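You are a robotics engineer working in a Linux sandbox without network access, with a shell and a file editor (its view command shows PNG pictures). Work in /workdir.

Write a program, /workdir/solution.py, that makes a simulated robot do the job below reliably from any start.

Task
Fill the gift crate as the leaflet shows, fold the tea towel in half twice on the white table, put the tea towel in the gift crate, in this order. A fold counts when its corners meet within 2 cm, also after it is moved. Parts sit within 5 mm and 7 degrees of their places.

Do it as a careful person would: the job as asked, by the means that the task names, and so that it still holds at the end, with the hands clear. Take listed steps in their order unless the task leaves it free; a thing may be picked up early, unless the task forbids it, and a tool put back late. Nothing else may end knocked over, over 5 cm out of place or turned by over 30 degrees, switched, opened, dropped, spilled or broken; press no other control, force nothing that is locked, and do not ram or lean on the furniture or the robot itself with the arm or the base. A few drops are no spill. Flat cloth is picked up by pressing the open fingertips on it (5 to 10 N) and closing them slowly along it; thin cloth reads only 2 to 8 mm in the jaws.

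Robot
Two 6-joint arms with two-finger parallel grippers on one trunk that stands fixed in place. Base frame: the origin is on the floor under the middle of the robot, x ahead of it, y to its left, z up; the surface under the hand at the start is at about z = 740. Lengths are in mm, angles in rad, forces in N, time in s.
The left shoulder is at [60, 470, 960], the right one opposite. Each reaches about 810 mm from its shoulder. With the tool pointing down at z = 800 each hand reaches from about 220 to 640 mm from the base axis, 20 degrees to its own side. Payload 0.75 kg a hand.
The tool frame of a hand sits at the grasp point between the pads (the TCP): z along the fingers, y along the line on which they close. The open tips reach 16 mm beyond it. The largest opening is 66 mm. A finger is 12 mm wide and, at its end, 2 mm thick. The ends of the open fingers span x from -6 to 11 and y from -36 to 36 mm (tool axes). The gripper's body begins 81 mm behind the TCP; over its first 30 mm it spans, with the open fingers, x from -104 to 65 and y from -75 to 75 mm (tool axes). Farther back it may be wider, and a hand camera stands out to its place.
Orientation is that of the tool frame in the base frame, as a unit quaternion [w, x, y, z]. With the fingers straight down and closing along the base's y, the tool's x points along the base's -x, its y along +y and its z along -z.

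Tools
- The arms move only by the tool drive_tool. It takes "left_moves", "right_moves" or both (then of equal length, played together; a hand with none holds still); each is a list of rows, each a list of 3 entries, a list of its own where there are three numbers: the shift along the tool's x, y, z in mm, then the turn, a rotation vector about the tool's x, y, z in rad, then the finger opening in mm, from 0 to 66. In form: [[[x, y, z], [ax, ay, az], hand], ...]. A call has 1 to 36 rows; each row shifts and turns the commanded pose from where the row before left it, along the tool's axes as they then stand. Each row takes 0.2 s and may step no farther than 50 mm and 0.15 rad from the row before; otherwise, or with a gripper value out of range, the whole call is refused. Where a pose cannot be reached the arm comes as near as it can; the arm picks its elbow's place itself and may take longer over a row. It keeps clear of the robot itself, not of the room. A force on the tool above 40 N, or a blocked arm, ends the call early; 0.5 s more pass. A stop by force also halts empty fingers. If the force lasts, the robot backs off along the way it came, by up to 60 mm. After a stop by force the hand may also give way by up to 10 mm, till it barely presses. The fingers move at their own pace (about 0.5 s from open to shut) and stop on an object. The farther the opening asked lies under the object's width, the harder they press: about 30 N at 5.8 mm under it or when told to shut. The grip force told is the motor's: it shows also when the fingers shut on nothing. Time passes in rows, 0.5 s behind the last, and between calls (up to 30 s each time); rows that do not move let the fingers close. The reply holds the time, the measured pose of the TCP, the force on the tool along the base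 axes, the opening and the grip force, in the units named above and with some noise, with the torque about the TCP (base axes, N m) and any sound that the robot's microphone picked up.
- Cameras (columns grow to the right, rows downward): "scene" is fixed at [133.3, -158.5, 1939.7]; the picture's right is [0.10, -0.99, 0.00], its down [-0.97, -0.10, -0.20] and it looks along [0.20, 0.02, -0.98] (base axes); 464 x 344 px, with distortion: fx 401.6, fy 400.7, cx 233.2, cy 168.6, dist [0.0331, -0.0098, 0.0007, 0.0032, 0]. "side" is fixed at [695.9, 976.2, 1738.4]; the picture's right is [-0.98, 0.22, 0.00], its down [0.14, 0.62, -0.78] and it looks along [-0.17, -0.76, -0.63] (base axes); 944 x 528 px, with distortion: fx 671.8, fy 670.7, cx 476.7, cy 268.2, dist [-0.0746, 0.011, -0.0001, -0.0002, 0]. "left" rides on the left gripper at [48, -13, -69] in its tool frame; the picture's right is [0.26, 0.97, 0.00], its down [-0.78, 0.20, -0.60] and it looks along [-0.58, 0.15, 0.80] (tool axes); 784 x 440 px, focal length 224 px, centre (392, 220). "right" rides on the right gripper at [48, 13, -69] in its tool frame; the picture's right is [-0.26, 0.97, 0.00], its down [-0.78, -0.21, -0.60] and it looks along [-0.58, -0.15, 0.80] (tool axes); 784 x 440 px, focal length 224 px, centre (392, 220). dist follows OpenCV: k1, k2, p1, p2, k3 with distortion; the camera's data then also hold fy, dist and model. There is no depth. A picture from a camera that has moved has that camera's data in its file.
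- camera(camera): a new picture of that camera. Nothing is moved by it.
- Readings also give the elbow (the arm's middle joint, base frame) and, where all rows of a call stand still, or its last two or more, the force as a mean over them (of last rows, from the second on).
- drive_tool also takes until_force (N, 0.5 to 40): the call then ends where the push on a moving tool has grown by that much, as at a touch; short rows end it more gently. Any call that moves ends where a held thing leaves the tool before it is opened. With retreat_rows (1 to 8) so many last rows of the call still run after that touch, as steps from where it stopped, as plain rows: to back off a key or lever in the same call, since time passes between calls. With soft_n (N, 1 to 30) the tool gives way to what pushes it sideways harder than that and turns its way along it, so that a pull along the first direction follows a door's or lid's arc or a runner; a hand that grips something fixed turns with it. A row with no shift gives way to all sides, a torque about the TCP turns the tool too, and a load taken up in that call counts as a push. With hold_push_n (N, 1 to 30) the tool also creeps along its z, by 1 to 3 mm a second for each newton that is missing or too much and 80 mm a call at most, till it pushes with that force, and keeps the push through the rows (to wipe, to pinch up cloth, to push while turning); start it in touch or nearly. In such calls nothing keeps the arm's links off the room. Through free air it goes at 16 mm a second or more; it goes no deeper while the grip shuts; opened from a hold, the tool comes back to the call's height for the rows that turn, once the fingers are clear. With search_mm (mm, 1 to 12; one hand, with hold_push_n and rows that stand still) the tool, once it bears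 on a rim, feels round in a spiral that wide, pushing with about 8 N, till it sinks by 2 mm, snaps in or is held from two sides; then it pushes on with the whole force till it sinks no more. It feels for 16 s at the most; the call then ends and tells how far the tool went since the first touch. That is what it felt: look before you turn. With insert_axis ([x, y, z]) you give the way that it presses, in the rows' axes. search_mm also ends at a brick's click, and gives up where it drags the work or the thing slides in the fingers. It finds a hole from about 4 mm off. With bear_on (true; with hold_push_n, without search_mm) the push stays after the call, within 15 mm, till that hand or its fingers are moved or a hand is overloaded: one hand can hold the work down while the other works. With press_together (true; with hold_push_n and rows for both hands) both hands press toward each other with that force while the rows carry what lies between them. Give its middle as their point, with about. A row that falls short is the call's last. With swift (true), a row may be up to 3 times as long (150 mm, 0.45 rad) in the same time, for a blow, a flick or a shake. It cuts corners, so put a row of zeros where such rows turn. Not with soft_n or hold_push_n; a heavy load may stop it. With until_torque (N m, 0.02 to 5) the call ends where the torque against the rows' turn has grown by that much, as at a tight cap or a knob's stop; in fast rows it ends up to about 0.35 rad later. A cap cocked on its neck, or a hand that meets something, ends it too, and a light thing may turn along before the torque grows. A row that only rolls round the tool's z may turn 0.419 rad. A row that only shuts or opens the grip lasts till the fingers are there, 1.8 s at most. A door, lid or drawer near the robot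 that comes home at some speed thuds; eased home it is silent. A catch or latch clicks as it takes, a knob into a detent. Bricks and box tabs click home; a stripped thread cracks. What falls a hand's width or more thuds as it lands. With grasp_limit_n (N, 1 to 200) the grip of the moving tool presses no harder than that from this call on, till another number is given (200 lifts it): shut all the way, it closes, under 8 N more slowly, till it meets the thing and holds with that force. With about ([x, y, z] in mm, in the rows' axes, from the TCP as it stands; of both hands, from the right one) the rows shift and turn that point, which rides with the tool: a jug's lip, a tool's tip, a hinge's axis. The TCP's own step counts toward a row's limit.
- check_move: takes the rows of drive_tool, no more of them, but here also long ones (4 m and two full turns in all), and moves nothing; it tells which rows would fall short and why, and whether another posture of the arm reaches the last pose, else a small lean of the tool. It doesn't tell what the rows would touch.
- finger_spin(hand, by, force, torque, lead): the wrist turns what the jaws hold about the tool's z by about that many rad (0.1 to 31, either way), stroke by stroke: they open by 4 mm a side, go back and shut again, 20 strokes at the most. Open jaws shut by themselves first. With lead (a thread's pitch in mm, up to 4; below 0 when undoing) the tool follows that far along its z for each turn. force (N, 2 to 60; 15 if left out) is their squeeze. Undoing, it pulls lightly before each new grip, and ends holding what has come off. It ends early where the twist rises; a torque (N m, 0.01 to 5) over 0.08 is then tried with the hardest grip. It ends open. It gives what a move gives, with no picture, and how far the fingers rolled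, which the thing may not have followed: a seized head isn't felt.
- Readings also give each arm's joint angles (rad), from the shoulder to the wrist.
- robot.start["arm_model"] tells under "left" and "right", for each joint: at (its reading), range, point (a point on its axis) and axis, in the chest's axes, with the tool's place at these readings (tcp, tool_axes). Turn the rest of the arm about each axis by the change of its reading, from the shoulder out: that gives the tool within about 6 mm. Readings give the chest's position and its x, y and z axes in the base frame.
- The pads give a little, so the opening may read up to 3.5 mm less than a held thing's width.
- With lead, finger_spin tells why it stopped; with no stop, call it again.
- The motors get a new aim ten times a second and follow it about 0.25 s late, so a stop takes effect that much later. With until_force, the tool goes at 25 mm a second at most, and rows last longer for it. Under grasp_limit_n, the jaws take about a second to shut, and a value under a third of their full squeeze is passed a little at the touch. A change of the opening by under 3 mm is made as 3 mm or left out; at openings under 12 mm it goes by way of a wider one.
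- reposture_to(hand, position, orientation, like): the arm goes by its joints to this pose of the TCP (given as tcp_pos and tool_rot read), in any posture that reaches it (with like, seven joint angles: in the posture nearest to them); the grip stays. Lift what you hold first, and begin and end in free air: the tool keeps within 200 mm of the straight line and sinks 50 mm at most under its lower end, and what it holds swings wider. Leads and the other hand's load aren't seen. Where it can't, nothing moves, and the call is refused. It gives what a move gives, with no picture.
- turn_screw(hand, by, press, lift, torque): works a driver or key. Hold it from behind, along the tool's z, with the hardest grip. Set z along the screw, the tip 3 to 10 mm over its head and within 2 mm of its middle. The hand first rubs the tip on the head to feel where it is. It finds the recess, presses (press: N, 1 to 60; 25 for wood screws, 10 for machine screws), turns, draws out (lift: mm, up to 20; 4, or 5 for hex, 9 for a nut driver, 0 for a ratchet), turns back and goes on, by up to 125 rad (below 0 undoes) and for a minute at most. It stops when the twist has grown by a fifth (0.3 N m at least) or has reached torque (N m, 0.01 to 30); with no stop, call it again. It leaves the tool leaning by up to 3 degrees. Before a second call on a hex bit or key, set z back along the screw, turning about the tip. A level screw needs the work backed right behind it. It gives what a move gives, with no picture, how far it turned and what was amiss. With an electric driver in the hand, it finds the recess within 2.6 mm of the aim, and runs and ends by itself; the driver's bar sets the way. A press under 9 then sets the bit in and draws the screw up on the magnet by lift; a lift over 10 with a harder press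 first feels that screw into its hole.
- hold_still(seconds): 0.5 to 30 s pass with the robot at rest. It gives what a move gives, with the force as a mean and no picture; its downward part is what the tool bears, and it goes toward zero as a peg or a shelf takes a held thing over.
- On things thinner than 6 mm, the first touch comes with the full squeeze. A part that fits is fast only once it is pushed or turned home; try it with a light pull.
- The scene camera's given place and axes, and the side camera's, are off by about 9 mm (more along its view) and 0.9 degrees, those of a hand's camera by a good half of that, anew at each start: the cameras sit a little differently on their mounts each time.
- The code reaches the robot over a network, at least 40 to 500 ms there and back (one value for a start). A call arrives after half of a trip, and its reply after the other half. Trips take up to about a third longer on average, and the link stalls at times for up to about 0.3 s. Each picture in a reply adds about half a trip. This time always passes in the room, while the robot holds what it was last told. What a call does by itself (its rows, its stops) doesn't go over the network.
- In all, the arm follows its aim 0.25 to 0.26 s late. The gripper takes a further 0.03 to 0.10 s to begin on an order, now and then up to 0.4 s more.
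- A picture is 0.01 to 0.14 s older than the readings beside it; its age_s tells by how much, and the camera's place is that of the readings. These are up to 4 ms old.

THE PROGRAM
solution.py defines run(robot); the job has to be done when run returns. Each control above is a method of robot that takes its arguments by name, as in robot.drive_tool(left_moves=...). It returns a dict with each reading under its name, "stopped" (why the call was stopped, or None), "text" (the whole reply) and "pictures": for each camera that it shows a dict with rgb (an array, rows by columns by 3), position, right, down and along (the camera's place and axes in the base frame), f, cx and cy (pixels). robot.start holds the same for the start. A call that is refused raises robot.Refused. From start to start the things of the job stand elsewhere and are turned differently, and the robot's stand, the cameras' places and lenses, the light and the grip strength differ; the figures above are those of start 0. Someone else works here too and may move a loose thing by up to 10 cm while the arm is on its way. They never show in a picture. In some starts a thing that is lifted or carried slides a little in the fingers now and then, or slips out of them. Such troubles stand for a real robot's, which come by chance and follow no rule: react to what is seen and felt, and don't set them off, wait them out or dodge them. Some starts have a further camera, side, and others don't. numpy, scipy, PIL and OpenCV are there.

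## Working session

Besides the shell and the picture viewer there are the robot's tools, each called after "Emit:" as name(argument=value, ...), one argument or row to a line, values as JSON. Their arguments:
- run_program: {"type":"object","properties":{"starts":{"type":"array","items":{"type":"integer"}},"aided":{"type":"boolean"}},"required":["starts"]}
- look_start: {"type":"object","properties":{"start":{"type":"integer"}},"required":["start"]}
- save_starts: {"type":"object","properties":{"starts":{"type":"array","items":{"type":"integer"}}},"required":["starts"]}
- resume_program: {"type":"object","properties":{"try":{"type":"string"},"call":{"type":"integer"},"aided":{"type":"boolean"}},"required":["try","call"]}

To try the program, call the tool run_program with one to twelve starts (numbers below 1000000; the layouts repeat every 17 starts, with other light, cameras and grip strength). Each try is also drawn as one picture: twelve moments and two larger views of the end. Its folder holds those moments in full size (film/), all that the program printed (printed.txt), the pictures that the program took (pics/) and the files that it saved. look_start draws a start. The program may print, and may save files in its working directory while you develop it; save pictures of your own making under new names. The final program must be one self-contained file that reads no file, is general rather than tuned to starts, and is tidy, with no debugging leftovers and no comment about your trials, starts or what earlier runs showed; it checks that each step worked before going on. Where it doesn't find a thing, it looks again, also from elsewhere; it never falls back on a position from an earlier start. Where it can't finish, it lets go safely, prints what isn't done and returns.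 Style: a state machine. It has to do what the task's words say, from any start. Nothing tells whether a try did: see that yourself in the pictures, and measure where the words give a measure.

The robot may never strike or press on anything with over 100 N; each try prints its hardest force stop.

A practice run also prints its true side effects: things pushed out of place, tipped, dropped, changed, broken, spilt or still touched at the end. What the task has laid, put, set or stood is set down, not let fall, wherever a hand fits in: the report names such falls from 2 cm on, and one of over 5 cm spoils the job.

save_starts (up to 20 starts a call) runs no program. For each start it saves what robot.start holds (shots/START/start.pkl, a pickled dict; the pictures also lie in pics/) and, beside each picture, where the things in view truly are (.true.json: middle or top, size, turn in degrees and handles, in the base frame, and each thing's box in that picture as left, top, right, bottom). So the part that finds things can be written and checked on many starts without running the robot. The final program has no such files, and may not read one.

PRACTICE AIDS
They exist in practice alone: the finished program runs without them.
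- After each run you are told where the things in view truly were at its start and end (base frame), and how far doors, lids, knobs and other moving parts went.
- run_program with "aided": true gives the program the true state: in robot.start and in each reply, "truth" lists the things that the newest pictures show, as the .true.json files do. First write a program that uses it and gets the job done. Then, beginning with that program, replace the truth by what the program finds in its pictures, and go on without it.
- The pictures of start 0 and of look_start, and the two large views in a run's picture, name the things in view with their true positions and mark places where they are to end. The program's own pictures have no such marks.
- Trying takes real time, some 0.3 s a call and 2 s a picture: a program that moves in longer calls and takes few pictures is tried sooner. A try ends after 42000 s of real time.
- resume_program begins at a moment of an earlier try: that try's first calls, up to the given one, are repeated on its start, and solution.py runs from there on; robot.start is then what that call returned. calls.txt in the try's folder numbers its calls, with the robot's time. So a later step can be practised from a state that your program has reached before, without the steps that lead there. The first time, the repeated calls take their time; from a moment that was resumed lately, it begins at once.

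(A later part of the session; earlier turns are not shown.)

```bash
cd /workdir && sed -n 400,740p src/i_towel.py; cat src/j_job.py
```

```text
            if clear:
                return seen
        raise Trouble("a corner is not to be seen")

    def choose_site(self):
        """Choose where to fold. Gives how far the crate has to go to the right for that."""
        bench = self.bench
        x, crate = bench.edges[0] + 40, apply(bench.crate, CRATE.points)[:, 1].max()
        others = np.vstack([apply(bench.fixtures[model], model.points) for model in (HOLDER, BLOCK)])[:, :2]

        def cost(y):
            room = np.linalg.norm(others - (x + 130, y), axis=1).min()
            return abs(y) / 100 + 2 * ramp(room, 245, 195) ** 2 + 20 * ramp(room, 200, 100) + (crate > y - 215)
        y = min(range(-110, 90, 10), key=cost)
        self.site = vec(x, y, TABLE)
        dbg('site', self.site, np.linalg.norm(others - (x + 130, y), axis=1).min(), crate)  # DEV
        return crate - (y - 235) if crate > y - 215 else 0

    def lift_towel(self):
        """Take the heap by the part that sticks out most."""
        bench = self.bench
        bench.park()
        middle = self.patch(bench.look()).mean(0)
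        arm = self.left if middle[1] > 0 else self.right
        self.swaps, self.flips, self.hangs, self.pinches = 0, 0, 0, {}
        for attempt in range(4):
            points = self.patch(bench.peek(arm, middle - 30 * EX, 330, lean=0.05))
            middle = points.mean(0)
            room = at_floor(bench.free_space(bench.things()), points)
            end = points[np.argmax(np.linalg.norm(points - middle, axis=1) + 3 * np.minimum(room, 25)
                                   - 0.3 * np.linalg.norm(points - arm.shoulder, axis=1))]
            inward = unit(points[np.linalg.norm(points - end, axis=1) < 50].mean(0) - end)
            bench.heap = []
            self.pinch({arm: Pinch(at_height(end, TABLE) + (26 + 8 * attempt) * inward, range(6), 40 + 8 * attempt)}, 4 + 2 * attempt)
            if self.yaws:
                self.draw([at_height(middle, TABLE + 220)], step=35)
                return State.TAKE_DIAGONAL
        raise Trouble("the fingers do not catch it")

    def take_diagonal(self):
        """Let the towel hang from one hand and take its lowest corner with the other, until they hold a diagonal."""
        bench = self.bench
        (holder,) = self.yaws
        taker, x, y = bench.other(holder), 360 - self.site[0], 50 - self.site[1]
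        height, self.swaps = DIAGONAL + 80, self.swaps + 1
        for yaw in (1, 2.3, -0.3, 1.7, 0.4, 1) * (self.swaps < 6):
            self.yaws[holder] = -holder.outward * yaw
            self.draw([self.site + (x, y, height)], step=35, rest=3)
            caught = self.catch(holder, taker)
            if caught:
                break
            height = max(height - 130 * (caught is None), 330)
        else:
            raise Trouble("the fingers do not catch it")
        self.draw(self.abreast(x, y, 330, min(norm(tips(holder) - tips(taker)) - 25, DIAGONAL - 95)), step=35)
        self.span = self.stretch(DIAGONAL - 55) - 15
        if self.span > TOWEL_LENGTH - 30 and (taker is self.right or self.swaps > 1):
            return State.TAKE_EDGE
        return self.pass_to(taker, x, y, 280)

    def let_down(self, y, hanging):
        """Let the end of the towel down in front of the table."""
        gap_x = max(-110, 180 - self.site[0])
        for x, z, step, rest in ((0, 45, 32, 0), (gap_x, 40, 14, 4), (gap_x, -45, 20, 0)):
            left, right = self.abreast(x, y, hanging + z)
            left[0] = max(left[0], 180 + 90 * ramp(left[1], 300, 400))  # clear of its own shoulder
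            self.draw([left, right], step=step, rest=rest)

    def lay(self, y, hanging):
        """Draw the towel over the table's edge, so that its end trails flat. Gives a view from above."""
        far = self.farthest(0.8 * hanging, y)
        height = hanging * (math.sqrt(0.02 + 1.35 * (1 - far / hanging)) - 0.14)
        self.let_down(y, hanging)
        self.draw(self.abreast(20, y, height), self.abreast(far, y, height), step=22)
        for _ in range(3):
            view = self.bench.look()
            lack = self.site[0] - np.percentile(self.patch(view)[:, 0], 0.2)
            dbg('  laid', far, height, lack)  # DEV
            if lack < 20 or height > hanging - 70:
                break
            height += min(lack, 45)
            self.draw(self.abreast(far, y, height), step=15)
        return view

    def find_end(self, view):
        """Find the corners of the end that trails over the table. Tells whether they lie flat."""
        x = np.percentile(self.patch(view)[:, 0], 3)
        seen = [self.corner_in(view, corner) for corner in edge(vec(x, *self.site[1:]), TOWEL_WIDTH)]
        (left, left_clear), (right, right_clear) = seen
        if left_clear and not right_clear:
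            right = Corner(left.tip + TOWEL_WIDTH * toward(heading(left.inward) - math.pi / 4), EX)
        elif right_clear and not left_clear:
            left = Corner(right.tip + TOWEL_WIDTH * toward(heading(right.inward) + math.pi / 4), EX)
        self.corners = squared(left, right)
        return lie_flat(self.corners)

    def take_edge(self):
        """Held along its diagonal, the towel trails its other two corners over the table. Pinch the right one."""
        y = self.span / 2 - 130
        points = self.patch(self.lay(y, TOWEL_WIDTH * TOWEL_LENGTH / DIAGONAL))
        inward = unit((1, 0.4, 0))
        peak = Corner(points[(points @ inward).argmin()], inward)
        self.draw([vec(tips(self.left)[0], self.site[1] + 175, TABLE + 45), tips(self.right)])
        self.release(self.left)
        for extra in (0, 6, 12):
            peak = self.find_corner(self.left, Corner(peak.tip, inward), 60)
            yaws = heading(peak.inward) + vec(-135, -45, 45, 135) * DEG
            self.pinch({self.left: Pinch(peak.tip + (33 + extra) * peak.inward, yaws, 34 + extra)})
            if self.left in self.yaws:
                break
        else:
            raise Trouble("the fingers do not catch it")
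        self.yaws = {self.left: max(-1.6, self.yaws[self.left] - 0.8), self.right: 0.9}
        self.draw([at_height(tips(arm), TABLE + 200) for arm in self.bench.arms], self.abreast(100, 0, TOWEL_LENGTH - 10, 205))
        self.span = self.stretch(TOWEL_WIDTH - 30) - 10
        return State.SPREAD if self.span > TOWEL_WIDTH - 85 else self.hang_again()

    def hang_again(self):
        """The towel is twisted or held by a long edge: let it hang from the left hand's corner alone."""
        self.hangs += 1
        if self.hangs > 3:
            raise Trouble("it does not lie flat")
        self.draw(self.abreast(80, 0, TOWEL_LENGTH - 20), step=35)
        self.swaps, self.flips, self.pinches = 0, 0, {}
        return self.pass_to(self.left, 80, 0, 330)

    def pass_to(self, keeper, x, y, height):
        """Raise the hand that keeps the towel, and let the other one go."""
        other, slope = self.bench.other(keeper), self.span / 2.2 * unit((0, 1, keeper.outward))
        self.draw([self.site + (x, y, height) + side * slope for side in (1, -1)], step=35)
        self.release(other)
        self.bench.withdraw(other, vec(0, 120 * other.outward, 40), 40)
        return State.TAKE_DIAGONAL

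    def spread(self):
        """Lay the towel's lower end down. Unless all four corners are fit for the fold, take it by that end next."""
        if self.find_end(self.lay(0, TOWEL_LENGTH - 45)) and self.pinches:
            return State.FIRST_FOLD
        left, right = (corner.tip for corner in self.corners)
        self.flips += 1
        if self.flips > 3 or abs(norm(left - right) - TOWEL_WIDTH + 30) > 70 or (left + right)[0] / 2 > self.site[0] + 120:
            return self.hang_again()
        far = self.farthest(240, 0)
        self.draw(self.abreast(far, 0, 70), self.abreast(far - 35, 0, 22))
        self.release(*self.bench.arms)
        return State.TAKE_END

    def take_corners(self, corners, pinches):
        """Pinch the two corners of an edge, with a wider bite where that fails, and note how they are held."""
        for extra in (0, 3, 6):
            todo = {}
            for arm, corner, pinch in zip(self.bench.arms, corners, pinches):
                if arm not in self.yaws:
                    self.pinches[arm] = pinch._replace(point=pinch.point + extra * (vec(1, 1, 0) - pinch.away), opening=pinch.opening + extra)
                    todo[arm] = at_corner(self.find_corner(arm, corner, 60) if extra else corner, self.pinches[arm])
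            self.pinch(todo)
            for arm in todo.keys() & self.yaws.keys():
                self.pinches[arm] = self.pinches[arm]._replace(yaws=self.pinches[arm].yaws + (self.yaws[arm] - todo[arm].yaws))
            if len(self.yaws) == 2:
                self.span = norm(tips(self.left) - tips(self.right))
                return
        raise Trouble("the fingers do not catch it")

    def meeting(self, corners, short=0.0):
        """The pinches that put the held corners on these, or `short` of them."""
        shift = short * unit(corners[0].inward + corners[1].inward)
        return {arm: at_corner(corner._replace(tip=corner.tip + shift), self.pinches[arm])
                for arm, corner in zip(self.bench.arms, corners)}

    def take_end(self):
        corners = squared(*map(self.find_corner, self.bench.arms, self.corners))
        self.take_corners(corners, FLAT_PINCHES)
        if not lie_flat(corners):
            self.pinches = {}
        self.draw(self.abreast(90, 0, 250), self.abreast(80, 0, TOWEL_LENGTH), step=32)
        return State.SPREAD

    def follow_corners(self):
        """Look with both hands at the corners that lie under them. Gives how far the left one has moved."""
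        before = self.corners
        seen = [self.corner_in(self.bench.look(arm), corner, 22) for arm, corner in zip(self.bench.arms, before)]
        self.corners = squared(*(close if clear else rough for (close, clear), rough in zip(seen, before)))
        return self.corners[0].tip - before[0].tip

    def check_fold(self, size):
        bench = self.bench
        bench.park()
        sides = sorted(cv2.minAreaRect(self.patch(bench.look())[:, :2].astype(np.float32))[1])
        dbg('FOLDED', np.round(sides), *own(), stack()); portrait(self, size[0] < 200)  # DEV
        if abs(np.subtract(sides, size) - 5).max() > 28:
            raise Trouble("the fold is not even")

    def over(self, short, height):
        """Where the hands are on their way to the corners that lie."""
        return [pinch.point + height * UP for pinch in self.meeting(self.corners, short).values()]

    def first_fold(self):
        behind = (tips(self.left) - self.over(0, 0)[0])[0]
        self.draw(self.over(min(behind, 165), 125), self.over(60, 55), step=18)
        self.hover(self.aim(self.meeting(self.corners, 18)), 32)
        self.follow_corners()
        # The cloth gathers between the hands. Some of that is of use on the right, where the second fold evens it out.
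        left, right = self.corners
        pinches = self.meeting([left._replace(tip=left.tip + 9 * unit(left.tip - right.tip)), right], -2)
        self.unpinch(pinches, dangling=True)
        dbg('F1 unpinched', stack())  # DEV
        self.pat({arm: [pinch.point + along * pinch.away for along in (5, 15, 25, 35)] for arm, pinch in pinches.items()})
        self.check_fold((TOWEL_LENGTH / 2, TOWEL_WIDTH))
        return State.TURN_TOWEL

    def placed(self, depth):
        """The pose of the towel's middle, with x pointing from its corners to the last fold."""
        left, right = self.corners
        ahead = unit(left.inward + right.inward)
        return level((left.tip + right.tip + depth * ahead) / 2, heading(ahead))

    def find_edge(self, middle, width, facing):
        return squared(*(self.find_corner(arm, corner, 70) for arm, corner in zip(self.bench.arms, edge(middle, width, facing))))

    def turn_towel(self):
        """Give the folded towel a quarter turn on the table, and take it by its near end."""
        pivot, middle = self.site + 130 * EX, vec(max(self.site[0] - 5, 278) + TOWEL_WIDTH / 2, *self.site[1:])
        places = [self.placed(TOWEL_LENGTH / 2), level(pivot, -0.4), level(pivot, -1.1)]
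        for _ in range(3):
            self.shove([*places, level(middle, -1.5)], [vec(-70, 90, 4), vec(70, -90, 4)])
            self.corners = self.find_edge(middle - TOWEL_WIDTH / 2 * EX, TOWEL_LENGTH / 2, 1)
            places = [self.placed(TOWEL_WIDTH) @ level((0, 0, 0), -math.pi / 2)]
            if min(corner.tip[0] for corner in self.corners) > 255 and abs(heading(places[0][:3, 1])) < 0.25:
                break
        self.take_corners(self.corners, DOUBLE_PINCHES)
        return State.SECOND_FOLD

    def far_corners(self):
        view = self.bench.look()
        middle = vec(np.percentile(self.patch(view)[:, 0], 99), (tips(self.left) + tips(self.right))[1] / 2, TABLE)
        return squared(*(self.corner_in(view, corner, 50)[0] for corner in edge(middle, TOWEL_LENGTH / 2, -1)))

    def second_fold(self):
        """Draw the towel nearer, which shows how much of it the fingers have taken in, and fold it away from the robot."""
        self.draw(self.over(-30, 30), step=12, steady=0.4)
        dbg('F2 low', [round(norm((c.tip - tips(a))[:2])) for a, c in zip(self.bench.arms, self.far_corners())], stack())  # DEV
        self.draw(self.over(-75, 110), step=14, steady=0.4)
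        self.corners = self.far_corners()
        for arm, corner in zip(self.bench.arms, self.corners):
            pinch = mirrored(self.pinches[arm])
            bite = np.clip(252 - norm((corner.tip - tips(arm))[:2]), 22, 55)
            self.pinches[arm] = pinch._replace(point=pinch.point - (bite + pinch.point @ pinch.away) * pinch.away)
            dbg('F2 bite', bite)  # DEV
        self.draw(self.over(110, 105), self.over(48, 58), step=14, steady=0.4)
        self.hover(self.aim(self.meeting(self.corners, 18)), 32)
        self.follow_corners()
        for _ in range(3):  # the lower half may slide ahead as the upper one comes down
            pinches = self.meeting(self.corners, -4)
            goals, ahead = self.aim(pinches), pinches[self.left].away
            self.hover(goals, 32)
            self.hover(goals, 6, 8)
            self.bench.settle(*goals, tries=1)
            slid = self.follow_corners() @ ahead
            dbg('F2 set', slid, *own(), stack())  # DEV
            if slid < 5:
                break
            self.hover(goals, 45)
        else:
            self.hover(goals, 6, 8)
        self.unroll(ahead)
        self.check_fold((TOWEL_WIDTH / 2, TOWEL_LENGTH / 2))
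        return State.TAKE_FOLDED

    def unroll(self, ahead):
        """Let go of an edge that is rolled up in the fingers, push the roll over, and pat it flat."""
        arms, self.yaws = self.bench.arms, {}
        self.play(*(Path(arm).open(30).by(13 * ahead, 7).by(24 * ahead + 14 * UP, 9).by(55 * UP, 20) for arm in arms))
        self.bench.look(self.left); dbg('F2 opened', stack())  # DEV
        for inward, walk in ((25, range(-75, -20, 10)), (12, range(-40, 0, 12))):
            self.pat({arm: [corner.tip + along * ahead + inward * corner.inward for along in walk] for arm, corner in zip(arms, self.corners)})

    def entry(self):
        """The way into the crate, and the towel's length along it if it is to fit."""
        crate = self.bench.crate
        turn = max(QUARTERS, key=lambda turn: -(crate @ turn)[1, 0])
        return (crate @ turn)[:3, 0], (TOWEL_LENGTH if abs(turn[0, 0]) > 0.5 else TOWEL_WIDTH) / 2

    def take_folded(self):
        """Take all four layers at the middle of the folded edge that is to go first."""
        bench, arm = self.bench, self.right
        bench.follow_crate()
        place, (_, length) = self.placed(TOWEL_WIDTH / 2), self.entry()
        self.leading, skew = (place[:3, 1], 0.3) if length > TOWEL_WIDTH / 2 else (place[:3, 0], 0)
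        brink = place[:3, 3] + length / 2 * self.leading
        points = bench.towel_points(bench.peek(arm, brink, 200, lean=0.2), near(pose(brink), 60), 1.0, TABLE + 5) - brink
        beyond = points[abs(points @ np.cross(UP, self.leading)) < 25] @ self.leading
        if len(beyond) < 300 or beyond.max() > 45:
            raise Trouble("it is not where it was")
        brink += np.percentile(beyond, 99) * self.leading
        dbg('  brink', brink.round(), np.percentile(beyond, 99))  # DEV
        away = rot(skew * UP) @ self.leading
        self.pinch({arm: Pinch(brink - FOURFOLD_BITE * self.leading, [heading(away) + math.pi / 2], 64, away, 3.0)})
        if not self.yaws:
            raise Trouble("the fingers do not catch it")
        return State.STOW

    def stow(self):
        """Tow the towel over the table and the crate's rim, so that its layers stay on each other."""
        bench, arm = self.bench, self.right
        way, length = self.entry()
        over_jars = way @ bench.crate[:3, 1] < -0.5
        middle = apply(bench.crate, (14 * over_jars, (Crate.SLOT - 3 - Crate.INNER) / 2, 0))
        height, bar = (Crate.RIM + 23 * over_jars + length / 6) * UP, 0.65 * (length - FOURFOLD_BITE)
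        skew, lean = self.yaws[arm] - heading(self.leading), math.acos(-arm.goal[2, 2])

        # The towel follows the hand like a trailer, whose axle is to come in line before the crate.
        ends = [at_height(tips(arm), TABLE) - bar * self.leading, middle - 180 * way]
        axle = CubicHermiteSpline([0, 1], ends, norm(ends[1] - ends[0]) * np.array([self.leading, way]))
        for share in (0.15, 0.4, 0.7, 1):
            ahead = unit(axle(share, 1))
            self.yaws[arm] = heading(ahead) + skew
            self.draw([axle(share) + bar * ahead + min(1, 0.6 + share) * height], step=14, steady=lean)
            bench.look(arm); dbg('TOW', stack())  # DEV
        end = middle + (length / 2 - FOURFOLD_BITE + 6) * way
        self.draw([end - 14 * way + height], step=12, steady=lean)
        bench.look(arm); dbg('IN', *apply(inv(bench.crate), own()).round(), stack())  # DEV
        self.unpinch({arm: Pinch(end + (Crate.FLOOR + 4) * UP, [self.yaws[arm]], 40, way)})
        dbg('STOWED', *apply(inv(bench.crate), own()).round(), stack()); portrait(self, True, True)  # DEV
        return State.INSPECT

    def rescue_towel(self):
        """Put down what the hands still hold, and begin anew."""
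        self.yaws = {arm: yaw for arm, yaw in self.yaws.items() if arm.width > CLOTH}
        for arm in self.bench.arms:
            if arm not in self.yaws:
                self.release(arm)
                self.bench.move(self.bench.aside(arm))
        if self.yaws:
            apart = 140 if len(self.yaws) > 1 else 1
            self.draw(*(self.abreast(x, -30, z, apart)[:len(self.yaws)] for x, z in ((170, 400), (150, 250), (40, 45))))
            self.release(*self.yaws)
        return State.LIFT_TOWEL


# --------------------------------------------------------------------------
# The state machine
# --------------------------------------------------------------------------

class Job:
    def __init__(self, robot):
        self.bench = Bench(robot)
        self.packer, self.folder = Packer(self.bench), Folder(self.bench)
        self.state = State.SURVEY
        self.mishaps = collections.Counter()
        self.crate_place = None  # where the crate belongs while it stands aside
        self.stowed = False

    def steps(self):
        """For each state, its step and the state that follows a mishap in it."""
        packer, folder = self.packer, self.folder
        return {
            State.SURVEY: (packer.survey, State.SURVEY),
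            State.NEXT_PART: (packer.next_part, State.RESCUE_PART),
            State.FIND_PART: (packer.find_part, State.RESCUE_PART),
            State.PICK: (packer.pick, State.RESCUE_PART),
            State.CARRY: (packer.carry, State.RESCUE_PART),
            State.HAND_OVER: (packer.hand_over, State.RESCUE_PART),
            State.SET_ASIDE: (packer.set_aside, State.RESCUE_PART),
            State.PLACE: (packer.place, State.RESCUE_PART),
            State.CHECK_PART: (packer.check_part, State.RESCUE_PART),
            State.RESCUE_PART: (packer.rescue_part, State.RESCUE_PART),
            State.MAKE_ROOM: (self.make_room, State.MAKE_ROOM),
            State.LIFT_TOWEL: (folder.lift_towel, State.RESCUE_TOWEL),
            State.TAKE_DIAGONAL: (folder.take_diagonal, State.RESCUE_TOWEL),
            State.TAKE_EDGE: (folder.take_edge, State.RESCUE_TOWEL),
            State.SPREAD: (folder.spread, State.RESCUE_TOWEL),
            State.TAKE_END: (folder.take_end, State.RESCUE_TOWEL),
            State.FIRST_FOLD: (folder.first_fold, State.RESCUE_TOWEL),
            State.TURN_TOWEL: (folder.turn_towel, State.RESCUE_TOWEL),
            State.SECOND_FOLD: (folder.second_fold, State.RESCUE_TOWEL),
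            State.TAKE_FOLDED: (folder.take_folded, State.RESCUE_TOWEL),
            State.STOW: (folder.stow, State.RESCUE_TOWEL),
            State.RESCUE_TOWEL: (folder.rescue_towel, State.RESCUE_TOWEL),
            State.INSPECT: (self.inspect, State.RESCUE_TOWEL),
            State.RETURN_CRATE: (self.return_crate, State.RETURN_CRATE),
        }

    def make_room(self):
        """Slide the crate aside if the towel needs its place."""
        bench = self.bench
        bench.follow_crate()
        shift, place = self.folder.choose_site(), bench.crate[:3, 3]
        if shift:
            self.crate_place = place if self.crate_place is None else self.crate_place
            self.packer.slide_crate(place - shift * EY)
        return State.LIFT_TOWEL

    def return_crate(self):
        if self.crate_place is not None:
            self.packer.slide_crate(self.crate_place)
        self.crate_place = None
        self.bench.park()
        return State.DONE

    def inspect(self):
        """See that the towel lies within the crate."""
        bench = self.bench
        bench.park()
        points = apply(inv(bench.crate), bench.towel_points(bench.look(), z=TABLE + 20))
        dbg('inspect', len(points), points.min(0), points.max(0), [seat_err(p) for p in bench.parts])  # DEV
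        self.stowed = True
        return State.RETURN_CRATE

    def give_up(self, reason):
        """Set down what the hands hold, and tell what is left to do."""
        bench, packer = self.bench, self.packer
        for part in filter(None, map(bench.load, bench.arms)):
            with contextlib.suppress(Trouble):
                packer.put_away(part)
        with contextlib.suppress(Trouble):
            if self.folder.yaws:
                self.folder.rescue_towel()
        with contextlib.suppress(Trouble):
            self.return_crate()
        undone = [f"the {part.name} is not in its place" for part in bench.parts if not part.packed]
        undone += ["the towel is not folded and in the crate"] * (not self.stowed)
        undone += ["the crate is not back in its place"] * (self.crate_place is not None)
        print(f"Stopped, because {reason}. Not done: {'; '.join(undone)}.")

    def run(self):
        while self.state is not State.DONE:
            step, fallback = self.steps()[self.state]
            checkpoint(self)  # DEV
            try:
                self.state = step()
            except (Trouble, self.bench.robot.Refused) as trouble:
                dbg('TROUBLE', self.state.name, trouble); [self.bench.look(a) for a in (*self.bench.arms, None)]  # DEV
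                self.mishaps[fallback, self.packer.part] += 1
                self.mishaps[fallback, self.packer.part] += 2 * (fallback is State.RESCUE_TOWEL)  # DEV
                if self.mishaps[fallback, self.packer.part] > 7:
                    self.give_up(f"in step {self.state.name} {trouble}")
                    return
                self.state = fallback
        print("The crate is filled, and the folded towel lies in it.")


def run(robot):
    Job(robot).run()
```

```bash
cd /workdir && cat src/h_fill.py
```

```text
# --------------------------------------------------------------------------
# Filling the crate. Each step returns the state that follows it.
# --------------------------------------------------------------------------

State = enum.Enum("State", "SURVEY NEXT_PART FIND_PART PICK CARRY HAND_OVER SET_ASIDE PLACE CHECK_PART RESCUE_PART "
                           "MAKE_ROOM LIFT_TOWEL TAKE_DIAGONAL TAKE_EDGE SPREAD TAKE_END FIRST_FOLD TURN_TOWEL "
                           "SECOND_FOLD TAKE_FOLDED STOW RESCUE_TOWEL INSPECT RETURN_CRATE DONE")
SLIDE = 2.0, 2.0
HOPS = [(0, 0), (2.7, 0), (2.7, 180), (2.7, 65), (2.7, -115), (2.7, -65), (2.7, 115), (5, 0), (5, 180)]  # mm, degrees


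class Packer:
    def __init__(self, bench):
        self.bench = bench
        self.left, self.right = bench.arms
        self.part = None

    def survey(self):
        """Find all the things, and calibrate the arms and the scene camera on them."""
        bench = self.bench
        for arm in bench.arms:
            bench.align(arm)
        bench.park()
        above = bench.look()
        finders = {DIVIDER_IN_BLOCK: find_divider, FULL_HOLDER: find_holder, LEAFLET: find_leaflet}
        finders.update({jar: functools.partial(find_jar, jar) for jar in JARS.values()})
        for model, find in finders.items():
            fit = find(above, *WORK_AREA)
            bench.mark(model, *((above, fit) if fit else bench.search(find)))
        self.note_places(above)
        bench.locate_crate()
        bench.move(bench.aside(self.right))
        view, fit = bench.acquire(self.left, DIVIDER_IN_BLOCK, find_divider, 300)
        bench.sighted(view, bench.marks[DIVIDER_IN_BLOCK], fit)
        bench.recognise(view, FULL_HOLDER, 7, 0.03)
        bench.observe(bench.peek(self.left, fit.pose[:3, 3], 260, 0.9, 0.5), DIVIDER_IN_BLOCK)
        for yaw, lean in ((-1.6, 0.3), (-0.9, 0.0)):
            bench.go(self.left, pose((400, 80, 930), downward(yaw, lean)))
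            bench.observe(bench.look(self.left), CRATE)
        self.note_places(above)
        return State.NEXT_PART

    def note_places(self, above):
        bench = self.bench
        above.T = above.placed(bench.scene.error)
        bench.edges = table_edges(above)
        block, holder = bench.marks[DIVIDER_IN_BLOCK].pose, bench.marks[FULL_HOLDER].pose
        bench.fixtures.update({HOLDER: holder, LEAFLET: bench.marks[LEAFLET].pose, BLOCK: block})
        for part in bench.parts:
            if part.model is DIVIDER:
                part.pose = block @ IN_BLOCK
            else:
                part.pose = holder @ IN_HOLDER[part.name] if part.name in IN_HOLDER else bench.marks[part.model].pose
        heap = bench.towel_points(above, cell=7, z=TABLE + 20) - 20 * UP
        bench.heap = [(Solid(np.vstack([heap, (heap + heap.mean(0)) / 2 + 55 * UP])), pose())] if len(heap) else []
        dbg('places', *[err(p, p.pose)[:2] for p in bench.parts], vec(*bench.edges), bench.marks[LEAFLET].pose[:2, 3], heap.mean(0))  # DEV

    def next_part(self):
        self.part = next((part for part in self.bench.parts if not part.packed), None)
        if self.part is None:
            return State.MAKE_ROOM
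        return State.FIND_PART if self.part.pose is None else State.PICK

    def find_part(self):
        """Look for a part that is not where it was: in its stand, which may have been moved, or anywhere else."""
        bench, part, tried, found = self.bench, self.part, [], []
        bench.forget(part)
        for view, lead in ((view, lead) for view, area in bench.views(part.last) for lead in self.leads(part, view, *area)):
            if not any(lead.model is other.model and lead.model.alike(lead.pose, other.pose) for other in tried):
                tried.append(lead)
                found.append(self.confirm(part, view, lead))
                if found[-1][0] < 0.42:
                    break
        doubt, fit = cheapest(found)
        if doubt > 0.6:
            raise Trouble("it is nowhere to be seen")
        if fit.model is DIVIDER_IN_BLOCK:
            bench.fixtures[BLOCK] = standing(fit.pose)
            part.pose = bench.fixtures[BLOCK] @ IN_BLOCK
        elif HOLDER in fit.model.members:
            bench.fixtures[HOLDER] = standing(fit.pose)
            for utensil in bench.parts[bench.parts.index(part):]:
                if utensil is part or utensil.pose is not None and utensil.pose[2, 2] > 0.9:
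                    utensil.pose = bench.fixtures[HOLDER] @ IN_HOLDER[utensil.name]
        else:
            part.pose = bench.resting(part.model, fit.pose)
        part.finds.append(part.pose)
        dbg('found', part.name, doubt, err(part, part.pose))  # DEV
        return State.PICK

    def leads(self, part, view, low, high):
        """The fits within reach of what looks like the part in a view: upright, in a stand or not, and lying."""
        bench, jar = self.bench, part.model in JARS.values()
        view = bench.masked(view, models=[LEAFLET, *JARS.values()] + [CRATE] * (not jar))
        if jar:
            finders = [functools.partial(find_jar, part.model)]
        elif part.model is DIVIDER:
            finders = [find_divider, functools.partial(find_divider, model=DIVIDER)]
        else:
            finders = [functools.partial(find_holder, model=FULL_HOLDER if part.model is SPOON else DIPPER_IN_HOLDER)]
        for find in finders + [functools.partial(find_lying, part.model)]:
            fit = find(view, low, high)
            dbg('  lead', view.arm and view.arm.side, fit.merit, fit.pose[:3, 3].round(), fit.pose[:3, 2]) if fit else 0  # DEV
            if fit is not None and min(norm((fit.pose[:3, 3] - arm.shoulder)[:2]) for arm in bench.arms) < 760:
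                yield fit

    def confirm(self, part, view, lead):
        """Follow up a lead with two close looks. Gives the doubt that is left, from 0 to 1, and the fit."""
        bench, model = self.bench, lead.model
        middle = apply(lead.pose, model.middle)
        arm, rise = bench.nearest(middle), (view.eye - middle) / (view.eye - middle)[2]
        bench.move(bench.aside(bench.other(arm)))
        views = [bench.masked(bench.peek(arm, middle, 230, yaw)) for yaw in (-0.5, 0.5)]
        options = []
        for height in (0, 18, 36) if model is part.model else (0,):  # it may lie on something
            fit = Belief(shifted(lead.pose, height * rise), (7, 7, 4), (0.05, 0.05, 0.08), pose(middle + height * rise))
            for close in views + views[:1]:
                fit = model.refit(close, fit, bench.crate)
            T = fit.pose @ (pose() if model is part.model else IN_HOLDER.get(part.name, IN_BLOCK))
            merits = [part.model.refit(close, Belief(T, 1.5, 0.015), bench.crate).merit for close in views]
            failures = sum(part.model.alike(T, earlier) for earlier in part.finds)
            options.append((1 - np.mean(merits) + 0.08 * failures + height / 400, fit))
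            dbg('  confirm', height, vec(*merits), failures, apply(T, part.model.middle), T[:3, 2], err(part, T))  # DEV
        return cheapest(options)

    def get_clear(self, part):
        """Let go of all but a part that is still properly held, and rise."""
        bench = self.bench
        if part.arm is not None and not part.grip.fits(part.arm.width) and 1.2 < part.arm.width < part.grip.width:
            self.put_away(part)
        if part.arm is not None and not part.grip.fits(part.arm.width):
            part.last, part.arm = part.arm.pose @ part.in_hand, None
        elif part.pose is not None:
            part.last, part.pose = part.pose, None
        part.packed = False
        for arm in sorted(bench.arms, key=lambda arm: arm is part.arm):
            if arm is not part.arm:
                bench.squeeze(arm, max(arm.opening, arm.width + 10))
            bench.withdraw(arm, 45 * (UP if arm is part.arm else -arm.goal[:3, 2]))

    def rescue_part(self):
        """After a mishap: see where the crate stands, and go on with the part if it is still held."""
        bench, part = self.bench, self.part
        missed = part.arm is None and part.pose is not None and not part.packed
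        self.get_clear(part)
        bench.follow_crate()
        if part.arm is None:
            at_home = norm(gap(part.last, bench.crate @ part.home)[:2]) < 10 and part.last[2, 2] > 0.9
            return State.CHECK_PART if at_home and not missed else State.FIND_PART
        bench.check_load(part)
        return State.CARRY

    def ways(self, arm, part, T, placing=False):
        return accesses(arm, part, T, self.bench.obstacles(part), self.bench.heap, placing)

    def placings(self, part):
        return self.ways(self.right, part, self.bench.crate @ part.home, True)

    def best_pick(self, part, T, placings):
        """(cost, arm, grip, turned pose) for the best way to get a part from T into the crate without setting it down."""
        direct = cheapest((pick[0] + placing[0], self.right, *pick[1:]) for pick in self.ways(self.right, part, T)
                          for placing in placings if pick[1] is placing[1])
        if direct[1] is not None or part.model in JARS.values():
            return direct
        cost, pick = handover(part, self.left, self.ways(self.left, part, T), self.right, placings)[:2]
        return direct if pick is None else (cost, self.left, *pick[1:])

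    def sight(self, arm, part, belief, models):
        """What is known of the part's pose after a look with the hand's camera, to which some models are fitted in turn."""
        view, fit = self.bench.look(arm, alone=True), belief
        for model in models:
            fit = model.refit(view, fit)
        dbg('  sight', part.name, fit.count, fit.merit, g6(fit.x), 'err', err(part, fit.pose))  # DEV
        if fit.merit < (0.4 if isinstance(belief, Belief) and part.arm is None else 0.2):
            raise Trouble("it is not where it was")
        return fit

    def close_in(self, arm, part, grip, T, shift, turn):
        """Guide the hand onto a part that is expected at T, and shut it. Gives the part's pose in the hand."""
        bench, holder = self.bench, self.bench.fixtures[HOLDER]
        belief, models = Belief(T, shift, turn, pose(apply(T, part.model.middle))), [part.model]
        if part.name in IN_HOLDER and part.model.alike(T, holder @ IN_HOLDER[part.name]):
            models.insert(0, joined((HOLDER, inv(T) @ holder), (part.model, pose())))  # this shows better how far away it is
        grip.cost += 1  # unless it works, another grip comes first next time
        oblique = side_look(arm, T @ grip.tool, bench.surroundings(arm)) if grip.width < 30 else None
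        if oblique is not None:
            bench.go(arm, oblique, OPEN)
            with contextlib.suppress(Trouble):
                belief = self.sight(arm, part, belief, models)
        bench.go(arm, backed(belief.pose @ grip.tool, 65), OPEN)
        belief = self.sight(arm, part, belief, models)
        bench.move(Path(arm).open(grip.wide).line(backed(belief.pose @ grip.tool, 28), 25))
        bench.settle(arm, tries=1)
        T = self.sight(arm, part, belief, models).pose
        bench.move(Path(arm).line(backed(T @ grip.tool, 24)).line(T @ grip.tool, 12))
        if grip.scrapes:
            bench.move(Path(arm).correct(height=False).by(np.clip(gap(arm.goal, arm.pose)[2], -2, 3) * UP + 0.5 * UP))
        else:
            bench.settle(arm, within=2.0, tries=1)
        bench.squeeze(arm, 0)
        dbg('  closed', arm.width, g6(gap(T @ grip.tool, arm.pose)))  # DEV
        if not grip.fits(arm.width) or arm.width < 0.6 * grip.width:
            raise Trouble("the fingers missed it")
        grip.cost -= 1
        held = inv(arm.pose) @ T
        return shifted(held, -EY * apply(held @ grip.tool, TIP)[1])

    def take(self, part, arm, grip, T):
        bench = self.bench
        dbg('pick', part.name, arm.side, gs(grip))  # DEV
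        bench.make_way(bench.other(arm), T, 450)
        part.in_hand = self.close_in(arm, part, grip, T, vec(7, 7, 2), vec(0.015, 0.015, 0.02))
        part.arm, part.grip, part.pose = arm, grip, None
        bench.forget(part)
        bench.move(Path(arm).by(8 * UP).line(reachable(arm, arm.goal, 48 * UP), 14))
        bench.check_load(part)

    def pick(self):
        part = self.part
        choice = self.best_pick(part, part.pose, self.placings(part))
        if choice[1] is None:
            choice = cheapest((cost, arm, grip, T) for arm in self.bench.arms
                              for cost, grip, T in self.ways(arm, part, part.pose))
        if choice[1] is None:
            raise Trouble("no hand can take it")
        self.take(part, *choice[1:])
        return State.CARRY

    def carry(self):
        """Choose how the part gets from the hand that holds it to its place."""
        part, placings = self.part, self.placings(self.part)
        if part.arm is self.right and any(placing[1] is part.grip for placing in placings):
            return State.PLACE
        if part.arm is self.left and part.model not in JARS.values():
            return State.HAND_OVER
        return State.SET_ASIDE

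    def hand_over(self):
        bench, part, giver, taker = self.bench, self.part, self.left, self.right
        plan = handover(part, giver, [(0, part.grip)], taker, self.placings(part))
        if plan[1] is None:
            return State.SET_ASIDE
        _, _, (_, grip, _), T, turn = plan
        dbg('hand over', gs(grip), plan[0], T[:3, 3], heading(T[:3, 0]), heading(turn[:3, 0]))  # DEV
        bench.make_way(taker, T, 250)
        bench.go(giver, T @ inv(part.in_hand))
        bench.check_load(part)
        held = self.close_in(taker, part, grip, giver.pose @ part.in_hand @ turn, 4.0, 0.025)
        bench.squeeze(giver, part.grip.wide)
        part.arm, part.grip, part.in_hand = taker, grip, held
        bench.move(Path(giver).line(backed(giver.goal, 50), 25))
        return State.PLACE

    def free_places(self, part, wish):
        """Poses in which the held part can be set on the table: standing ones first, and those nearest to a wish."""
        bench = self.bench
        room = bench.free_space(bench.things(part) + bench.heap)
        spots, space = FLOOR[::8, ::8].reshape(-1, 3), room[::8, ::8].ravel()
        cost = np.linalg.norm(spots - wish, axis=1) + 300 * ramp(space, 75, 30) + 1e4 * (space < 26)
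        attitudes = [ROUND[:1]] * (part.model in JARS.values()) + [[turn @ part.model.lying for turn in ROUND[::3]]]
        for attitude in attitudes:
            for spot, turn in itertools.product(spots[np.argsort(cost)[:70]], attitude):
                if at_floor(room, spot + apply(turn, part.model.points)).min() > 5:
                    T = access(part.arm, part, pose(spot) @ turn, part.grip, part.grip.wide, bench.obstacles())[1]
                    if T is not None:
                        yield T

    def put_down(self, part, T):
        bench, arm = self.bench, part.arm
        seat = T @ inv(part.in_hand)
        bench.go(arm, shifted(seat, 40 * UP))
        bench.move(Path(arm).line(shifted(seat, 8 * UP), 15))
        bench.settle(arm, tries=1)
        bench.move(Path(arm).line(shifted(seat, -2.5 * UP), 3))
        self.let_go(part, T, part.grip.wide)

    def let_go(self, part, T, opening):
        bench, arm = self.bench, part.arm
        bench.squeeze(arm, opening)
        part.arm, part.pose = None, T
        away = [reachable(arm, backed(arm.goal, distance), rise * UP) for rise, distance in ((0, 25), (12, 50), (20, 70))]
        path = Path(arm).line(away[0], 12)
        for T, opening in zip(away[1:], (opening, OPEN)):
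            if arm.strain(T) < math.inf:
                path.open(opening).line(T)
        bench.move(path)

    def set_aside(self):
        """Put the part where it can be taken with a better grip, or by the other hand."""
        bench, part, placings = self.bench, self.part, self.placings(self.part)
        for T in self.free_places(part, vec(420, -20, TABLE)):
            if self.best_pick(part, T, placings)[1] is not None:
                dbg('set aside', T[:3, 3])  # DEV
                self.put_down(part, T)
                return State.PICK
        raise Trouble("there is no room to set it down")

    def put_away(self, part):
        """Set a held part on the nearest free place."""
        for T in itertools.islice(self.free_places(part, at_height(part.arm.pose[:3, 3], TABLE)), 1):
            self.put_down(part, T)

    def watch(self, part):
        """Measure the held part against the crate; a thin one from the side as well."""
        bench = self.bench
        bench.check_load(part, *map(bench.look_at_crate, bench.arms[part.model in JARS.values():]))

    def vantage(self, point, tool):
        """A pose from which the left hand's camera sees a point under the right hand at `tool`.

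        That is best from the hand's side, and not along a wall of the crate.
        """
        obstacles = self.bench.obstacles() + [(hand(OPEN), shifted(tool, z * UP)) for z in (0, -50)]

        def cost(T):
            sight = at_height(point - (T @ self.left.seat)[:3, 3], 0)
            askew = abs(wrap(heading(sight) - heading(self.bench.crate[:3, 0]), math.pi / 2))
            return (20 * ramp(clearance(hand(OPEN), T, obstacles, 40), 40, 20) + self.left.strain(T) / 2 + norm(sight) / 100
                    + 3 * abs(unit(sight) @ toward(tool_yaw(tool))) + 2.5 * ramp(askew, 0.3, 0.08))
        return min((gaze(self.left, point, distance, yaw, 0.85) for distance in range(220, 460, 40)
                    for yaw in (0, -0.4, 0.4, -0.8, 0.8)), key=cost)

    def thread(self, arm, part, T):
        """Start the divider into its slots, end by end. It leans, so that an edge leads, and is swept across each slot."""
        def held(along, across, depths, roll):
            span = 2 * DIVIDER.high[0]
            R = rot((0, np.subtract(*depths) / span, np.subtract(*across) / span)) @ rot(roll * EX)
            return T @ pose((along, np.mean(across), part.entry - np.mean(depths)), R) @ inv(part.in_hand)

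        def awkwardness(side):
            tool = held(0, (0, 0), (0, 0), -side * 12 * DEG)
            return arm.strain(tool) + 5 * ramp(clearance(hand(6), tool, [(hand(OPEN), self.left.pose)]), 30, 10)
        side = min((1, -1), key=awkwardness)
        path = Path(arm)
        for rows, along, across, depths, roll in (
                (4, -2.5, (-3.5, -3.5), (-5, -20), 12), (4, -2.5, (-3.5, -3.5), (4.5, -14), 12),
                (9, -2.5, (3.5, -3.5), (8, -12), 12), (5, 4, (2, -3.5), (8, -8), 12),
                (5, 4, (2, -3.5), (8, 5), 12), (9, 4, (1, 4), (8, 9), 12), (4, 1.5, (0, 0), (10, 10), 0)):
            path.line(held(along, side * vec(*across), depths, -side * roll * DEG), rows=rows)
        self.bench.move(path)
        self.watch(part)
        off = gap(np.eye(4), inv(T) @ arm.pose @ part.in_hand)
        dbg('  thread', g6(off), g6(gap(arm.goal, arm.pose)), arm.force, seat_err(part))  # DEV
        if abs(off[4]) > 2.2 * DEG:
            raise Trouble("one end has missed its slot")

    def sink(self, arm, part, T):
        """Lower the part to T. Where it meets an edge, lift it off and try next to that place."""
        for radius, angle in HOPS:
            seat = shifted(T, radius * toward(tool_yaw(arm.goal) + angle * DEG)) @ inv(part.in_hand)
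            height, stalls = gap(seat, arm.pose)[2], 0
            if radius:
                self.bench.move(Path(arm).line(shifted(arm.goal, (arm.pose - arm.goal)[2, 3] * UP + 4 * UP), 4)
                                .line(shifted(seat, (height + 4) * UP), 3))
                self.bench.settle(arm, within=0.8, tries=1)
            while height > 1.0 and stalls < 2:
                press = 5 if height > part.entry - 7 else 14
                path = Path(arm).correct(0 if stalls else 0.8, height=False)
                self.bench.move(path.line(shifted(seat, max(height - press, -2.5) * UP), press / 3))
                before, height = height, gap(seat, arm.pose)[2]
                dbg('  sink', radius, angle, g6(gap(seat, arm.pose)), arm.force)  # DEV
                stalls = stalls + 1 if height > before - 2 else 0
            if height < 8:
                return
        raise Trouble("it does not go in")

    def centre(self, arm, part, home):
        """Nudge a jar that stands in its bay to the middle of it."""
        bench = self.bench
        for _ in range(2):
            self.watch(part)
            off = at_height(gap(arm.pose @ part.in_hand, bench.crate @ home)[:3], 0)
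            dbg('  centre', off, seat_err(part))  # DEV
            if norm(off) < 1.8:
                return
            bench.move(Path(arm).by(5 * UP, 3).by(off, 2).wait(1).by(-5 * UP, 2.5))

    def place(self):
        bench, part, arm = self.bench, self.part, self.right
        cost, turned = access(arm, part, bench.crate @ part.home, part.grip, part.grip.ajar, bench.obstacles())
        if turned is None:
            return State.SET_ASIDE
        home = inv(bench.crate) @ turned
        dbg('place', part.name, cost)  # DEV

        def above(height):
            return shifted(bench.crate @ home, (part.entry + height) * UP) @ inv(part.in_hand)
        bench.go(arm, above(25))
        if part.model not in JARS.values():
            bench.go(self.left, self.vantage(turned[:3, 3] + 45 * UP, above(25)), OPEN)
        for height in (14, 12) if part.model is DIVIDER else (6, 3):
            self.watch(part)
            bench.move(Path(arm).line(above(height), 10))
            bench.settle(arm, within=0.8)
        if part.model is DIVIDER:
            self.thread(arm, part, bench.crate @ home)
        self.sink(arm, part, bench.crate @ home)
        if part.model in JARS.values():
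            self.centre(arm, part, home)
        part.packed = True
        self.let_go(part, bench.crate @ home, part.grip.ajar)
        return State.CHECK_PART

    def seated(self, part, views, slack, least):
        """Whether the part sits in its place in these views, give or take `slack` mm."""
        bench = self.bench
        home = bench.crate @ part.home
        middle = pose(part.model.middle)
        fit, merits = Belief(home, (3, 3, 4), part.wobble, home @ middle), []
        for view in views:
            fit = part.model.refit(bench.masked(view, part), fit, bench.crate)
            merits += [fit.merit] * fit.count
            dbg('verify', part.name, view.arm.side, fit.count, fit.merit, g6(gap(np.eye(4), inv(home @ middle) @ fit.pose @ middle)), 'true', seat_err(part))  # DEV
        off = gap(np.eye(4), inv(home @ middle) @ fit.pose @ middle)
        part.last = fit.pose
        return (len(merits) > 14 and np.mean(merits) > least and norm(off[:2]) < slack and abs(off[2]) < 5
                and norm(off[3:5]) < 6 * DEG)

    def check_part(self):
        """See that the part sits in its place; in doubt, look again from above."""
        bench, part, arm = self.bench, self.part, self.right
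        jar = part.model in JARS.values()
        slack = min(3.8 + 0.6 * part.retries, 5) if jar else 6
        part.packed = True
        views = [bench.look_at_crate(arm) for arm in bench.arms[jar:]]
        if not jar:
            bench.move(bench.aside(self.left))
        if self.seated(part, views, slack, 0.6):
            return State.NEXT_PART
        views = []
        for yaw, lean in ((-0.7, 0.4), (0.7, 0.4), (0, 0.1)):
            bench.go(arm, gaze(arm, (bench.crate @ part.home)[:3, 3], 230 + part.model.high[2], yaw, lean), OPEN)
            views.append(bench.look_at_crate(arm))
            if len(views) > 1 and self.seated(part, views[-2:], slack, 0.48):
                return State.NEXT_PART
        part.packed, part.pose, part.retries = False, part.last, part.retries + 1
        dbg('NOT SEATED')  # DEV
        if part.retries > 3:
            raise Trouble("it does not sit in its place")
        return State.PICK

    def wall_grip(self, way):
        """The best grip on a wall, in the crate's frame, to slide the crate by `way`."""
        bench, arm, options = self.bench, self.right, []
        for turn, yaw, lean in itertools.product(QUARTERS, (90, -90), (0, 15, 30)):
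            point = apply(turn, (Crate.INNER + 4, 0, 30)) + 20 * abs(turn[0, 0]) * EY
            tool = turn @ Grip(apply(inv(turn), point), yaw, lean, 8).tool
            T, lead = bench.crate @ tool, (bench.crate @ turn)[:3, 0] @ unit(way)
            if clearance(hand(26), T, bench.obstacles()) > 3:
                options.append((arm.strain(T) + arm.strain(shifted(T, way)) - 9 * abs(lead) - lead, tool))
        return cheapest(options)[1]

    def slide_crate(self, place):
        """Take the crate by a wall and slide it to a place."""
        bench, arm = self.bench, self.right
        for _ in range(4):
            bench.follow_crate()
            way = place - bench.crate[:3, 3]
            dbg('slide', way, heading(bench.crate[:3, 0]) / DEG, LOG.truth.get('gift crate', {}).get('centre'))  # DEV
            if norm(way) < 18:
                return
            tool = self.wall_grip(way)
            if tool is None:
                break
            bench.go(arm, backed(bench.crate @ tool, 70), OPEN)
            bench.look_at_crate(arm)
            bench.move(Path(arm).open(30).line(backed(bench.crate @ tool, 28), 25))
            bench.settle(arm, tries=1)
            bench.move(Path(arm).line(bench.crate @ tool, 12).open(0).wait(1))
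            held = arm.pose
            try:
                if 3 < arm.width < 12:
                    bench.move(Path(arm).by(way + 4 * unit(way) + SLIDE[1] * UP, SLIDE[0]).by(-SLIDE[1] * UP, SLIDE[0]))
            finally:
                bench.marks[CRATE] = bench.survey.landmark(shifted(bench.crate, gap(held, arm.pose)[:3]))
                bench.move(Path(arm).open(30).wait(1).by(50 * UP, 15))
        raise Trouble("the crate does not slide")
```

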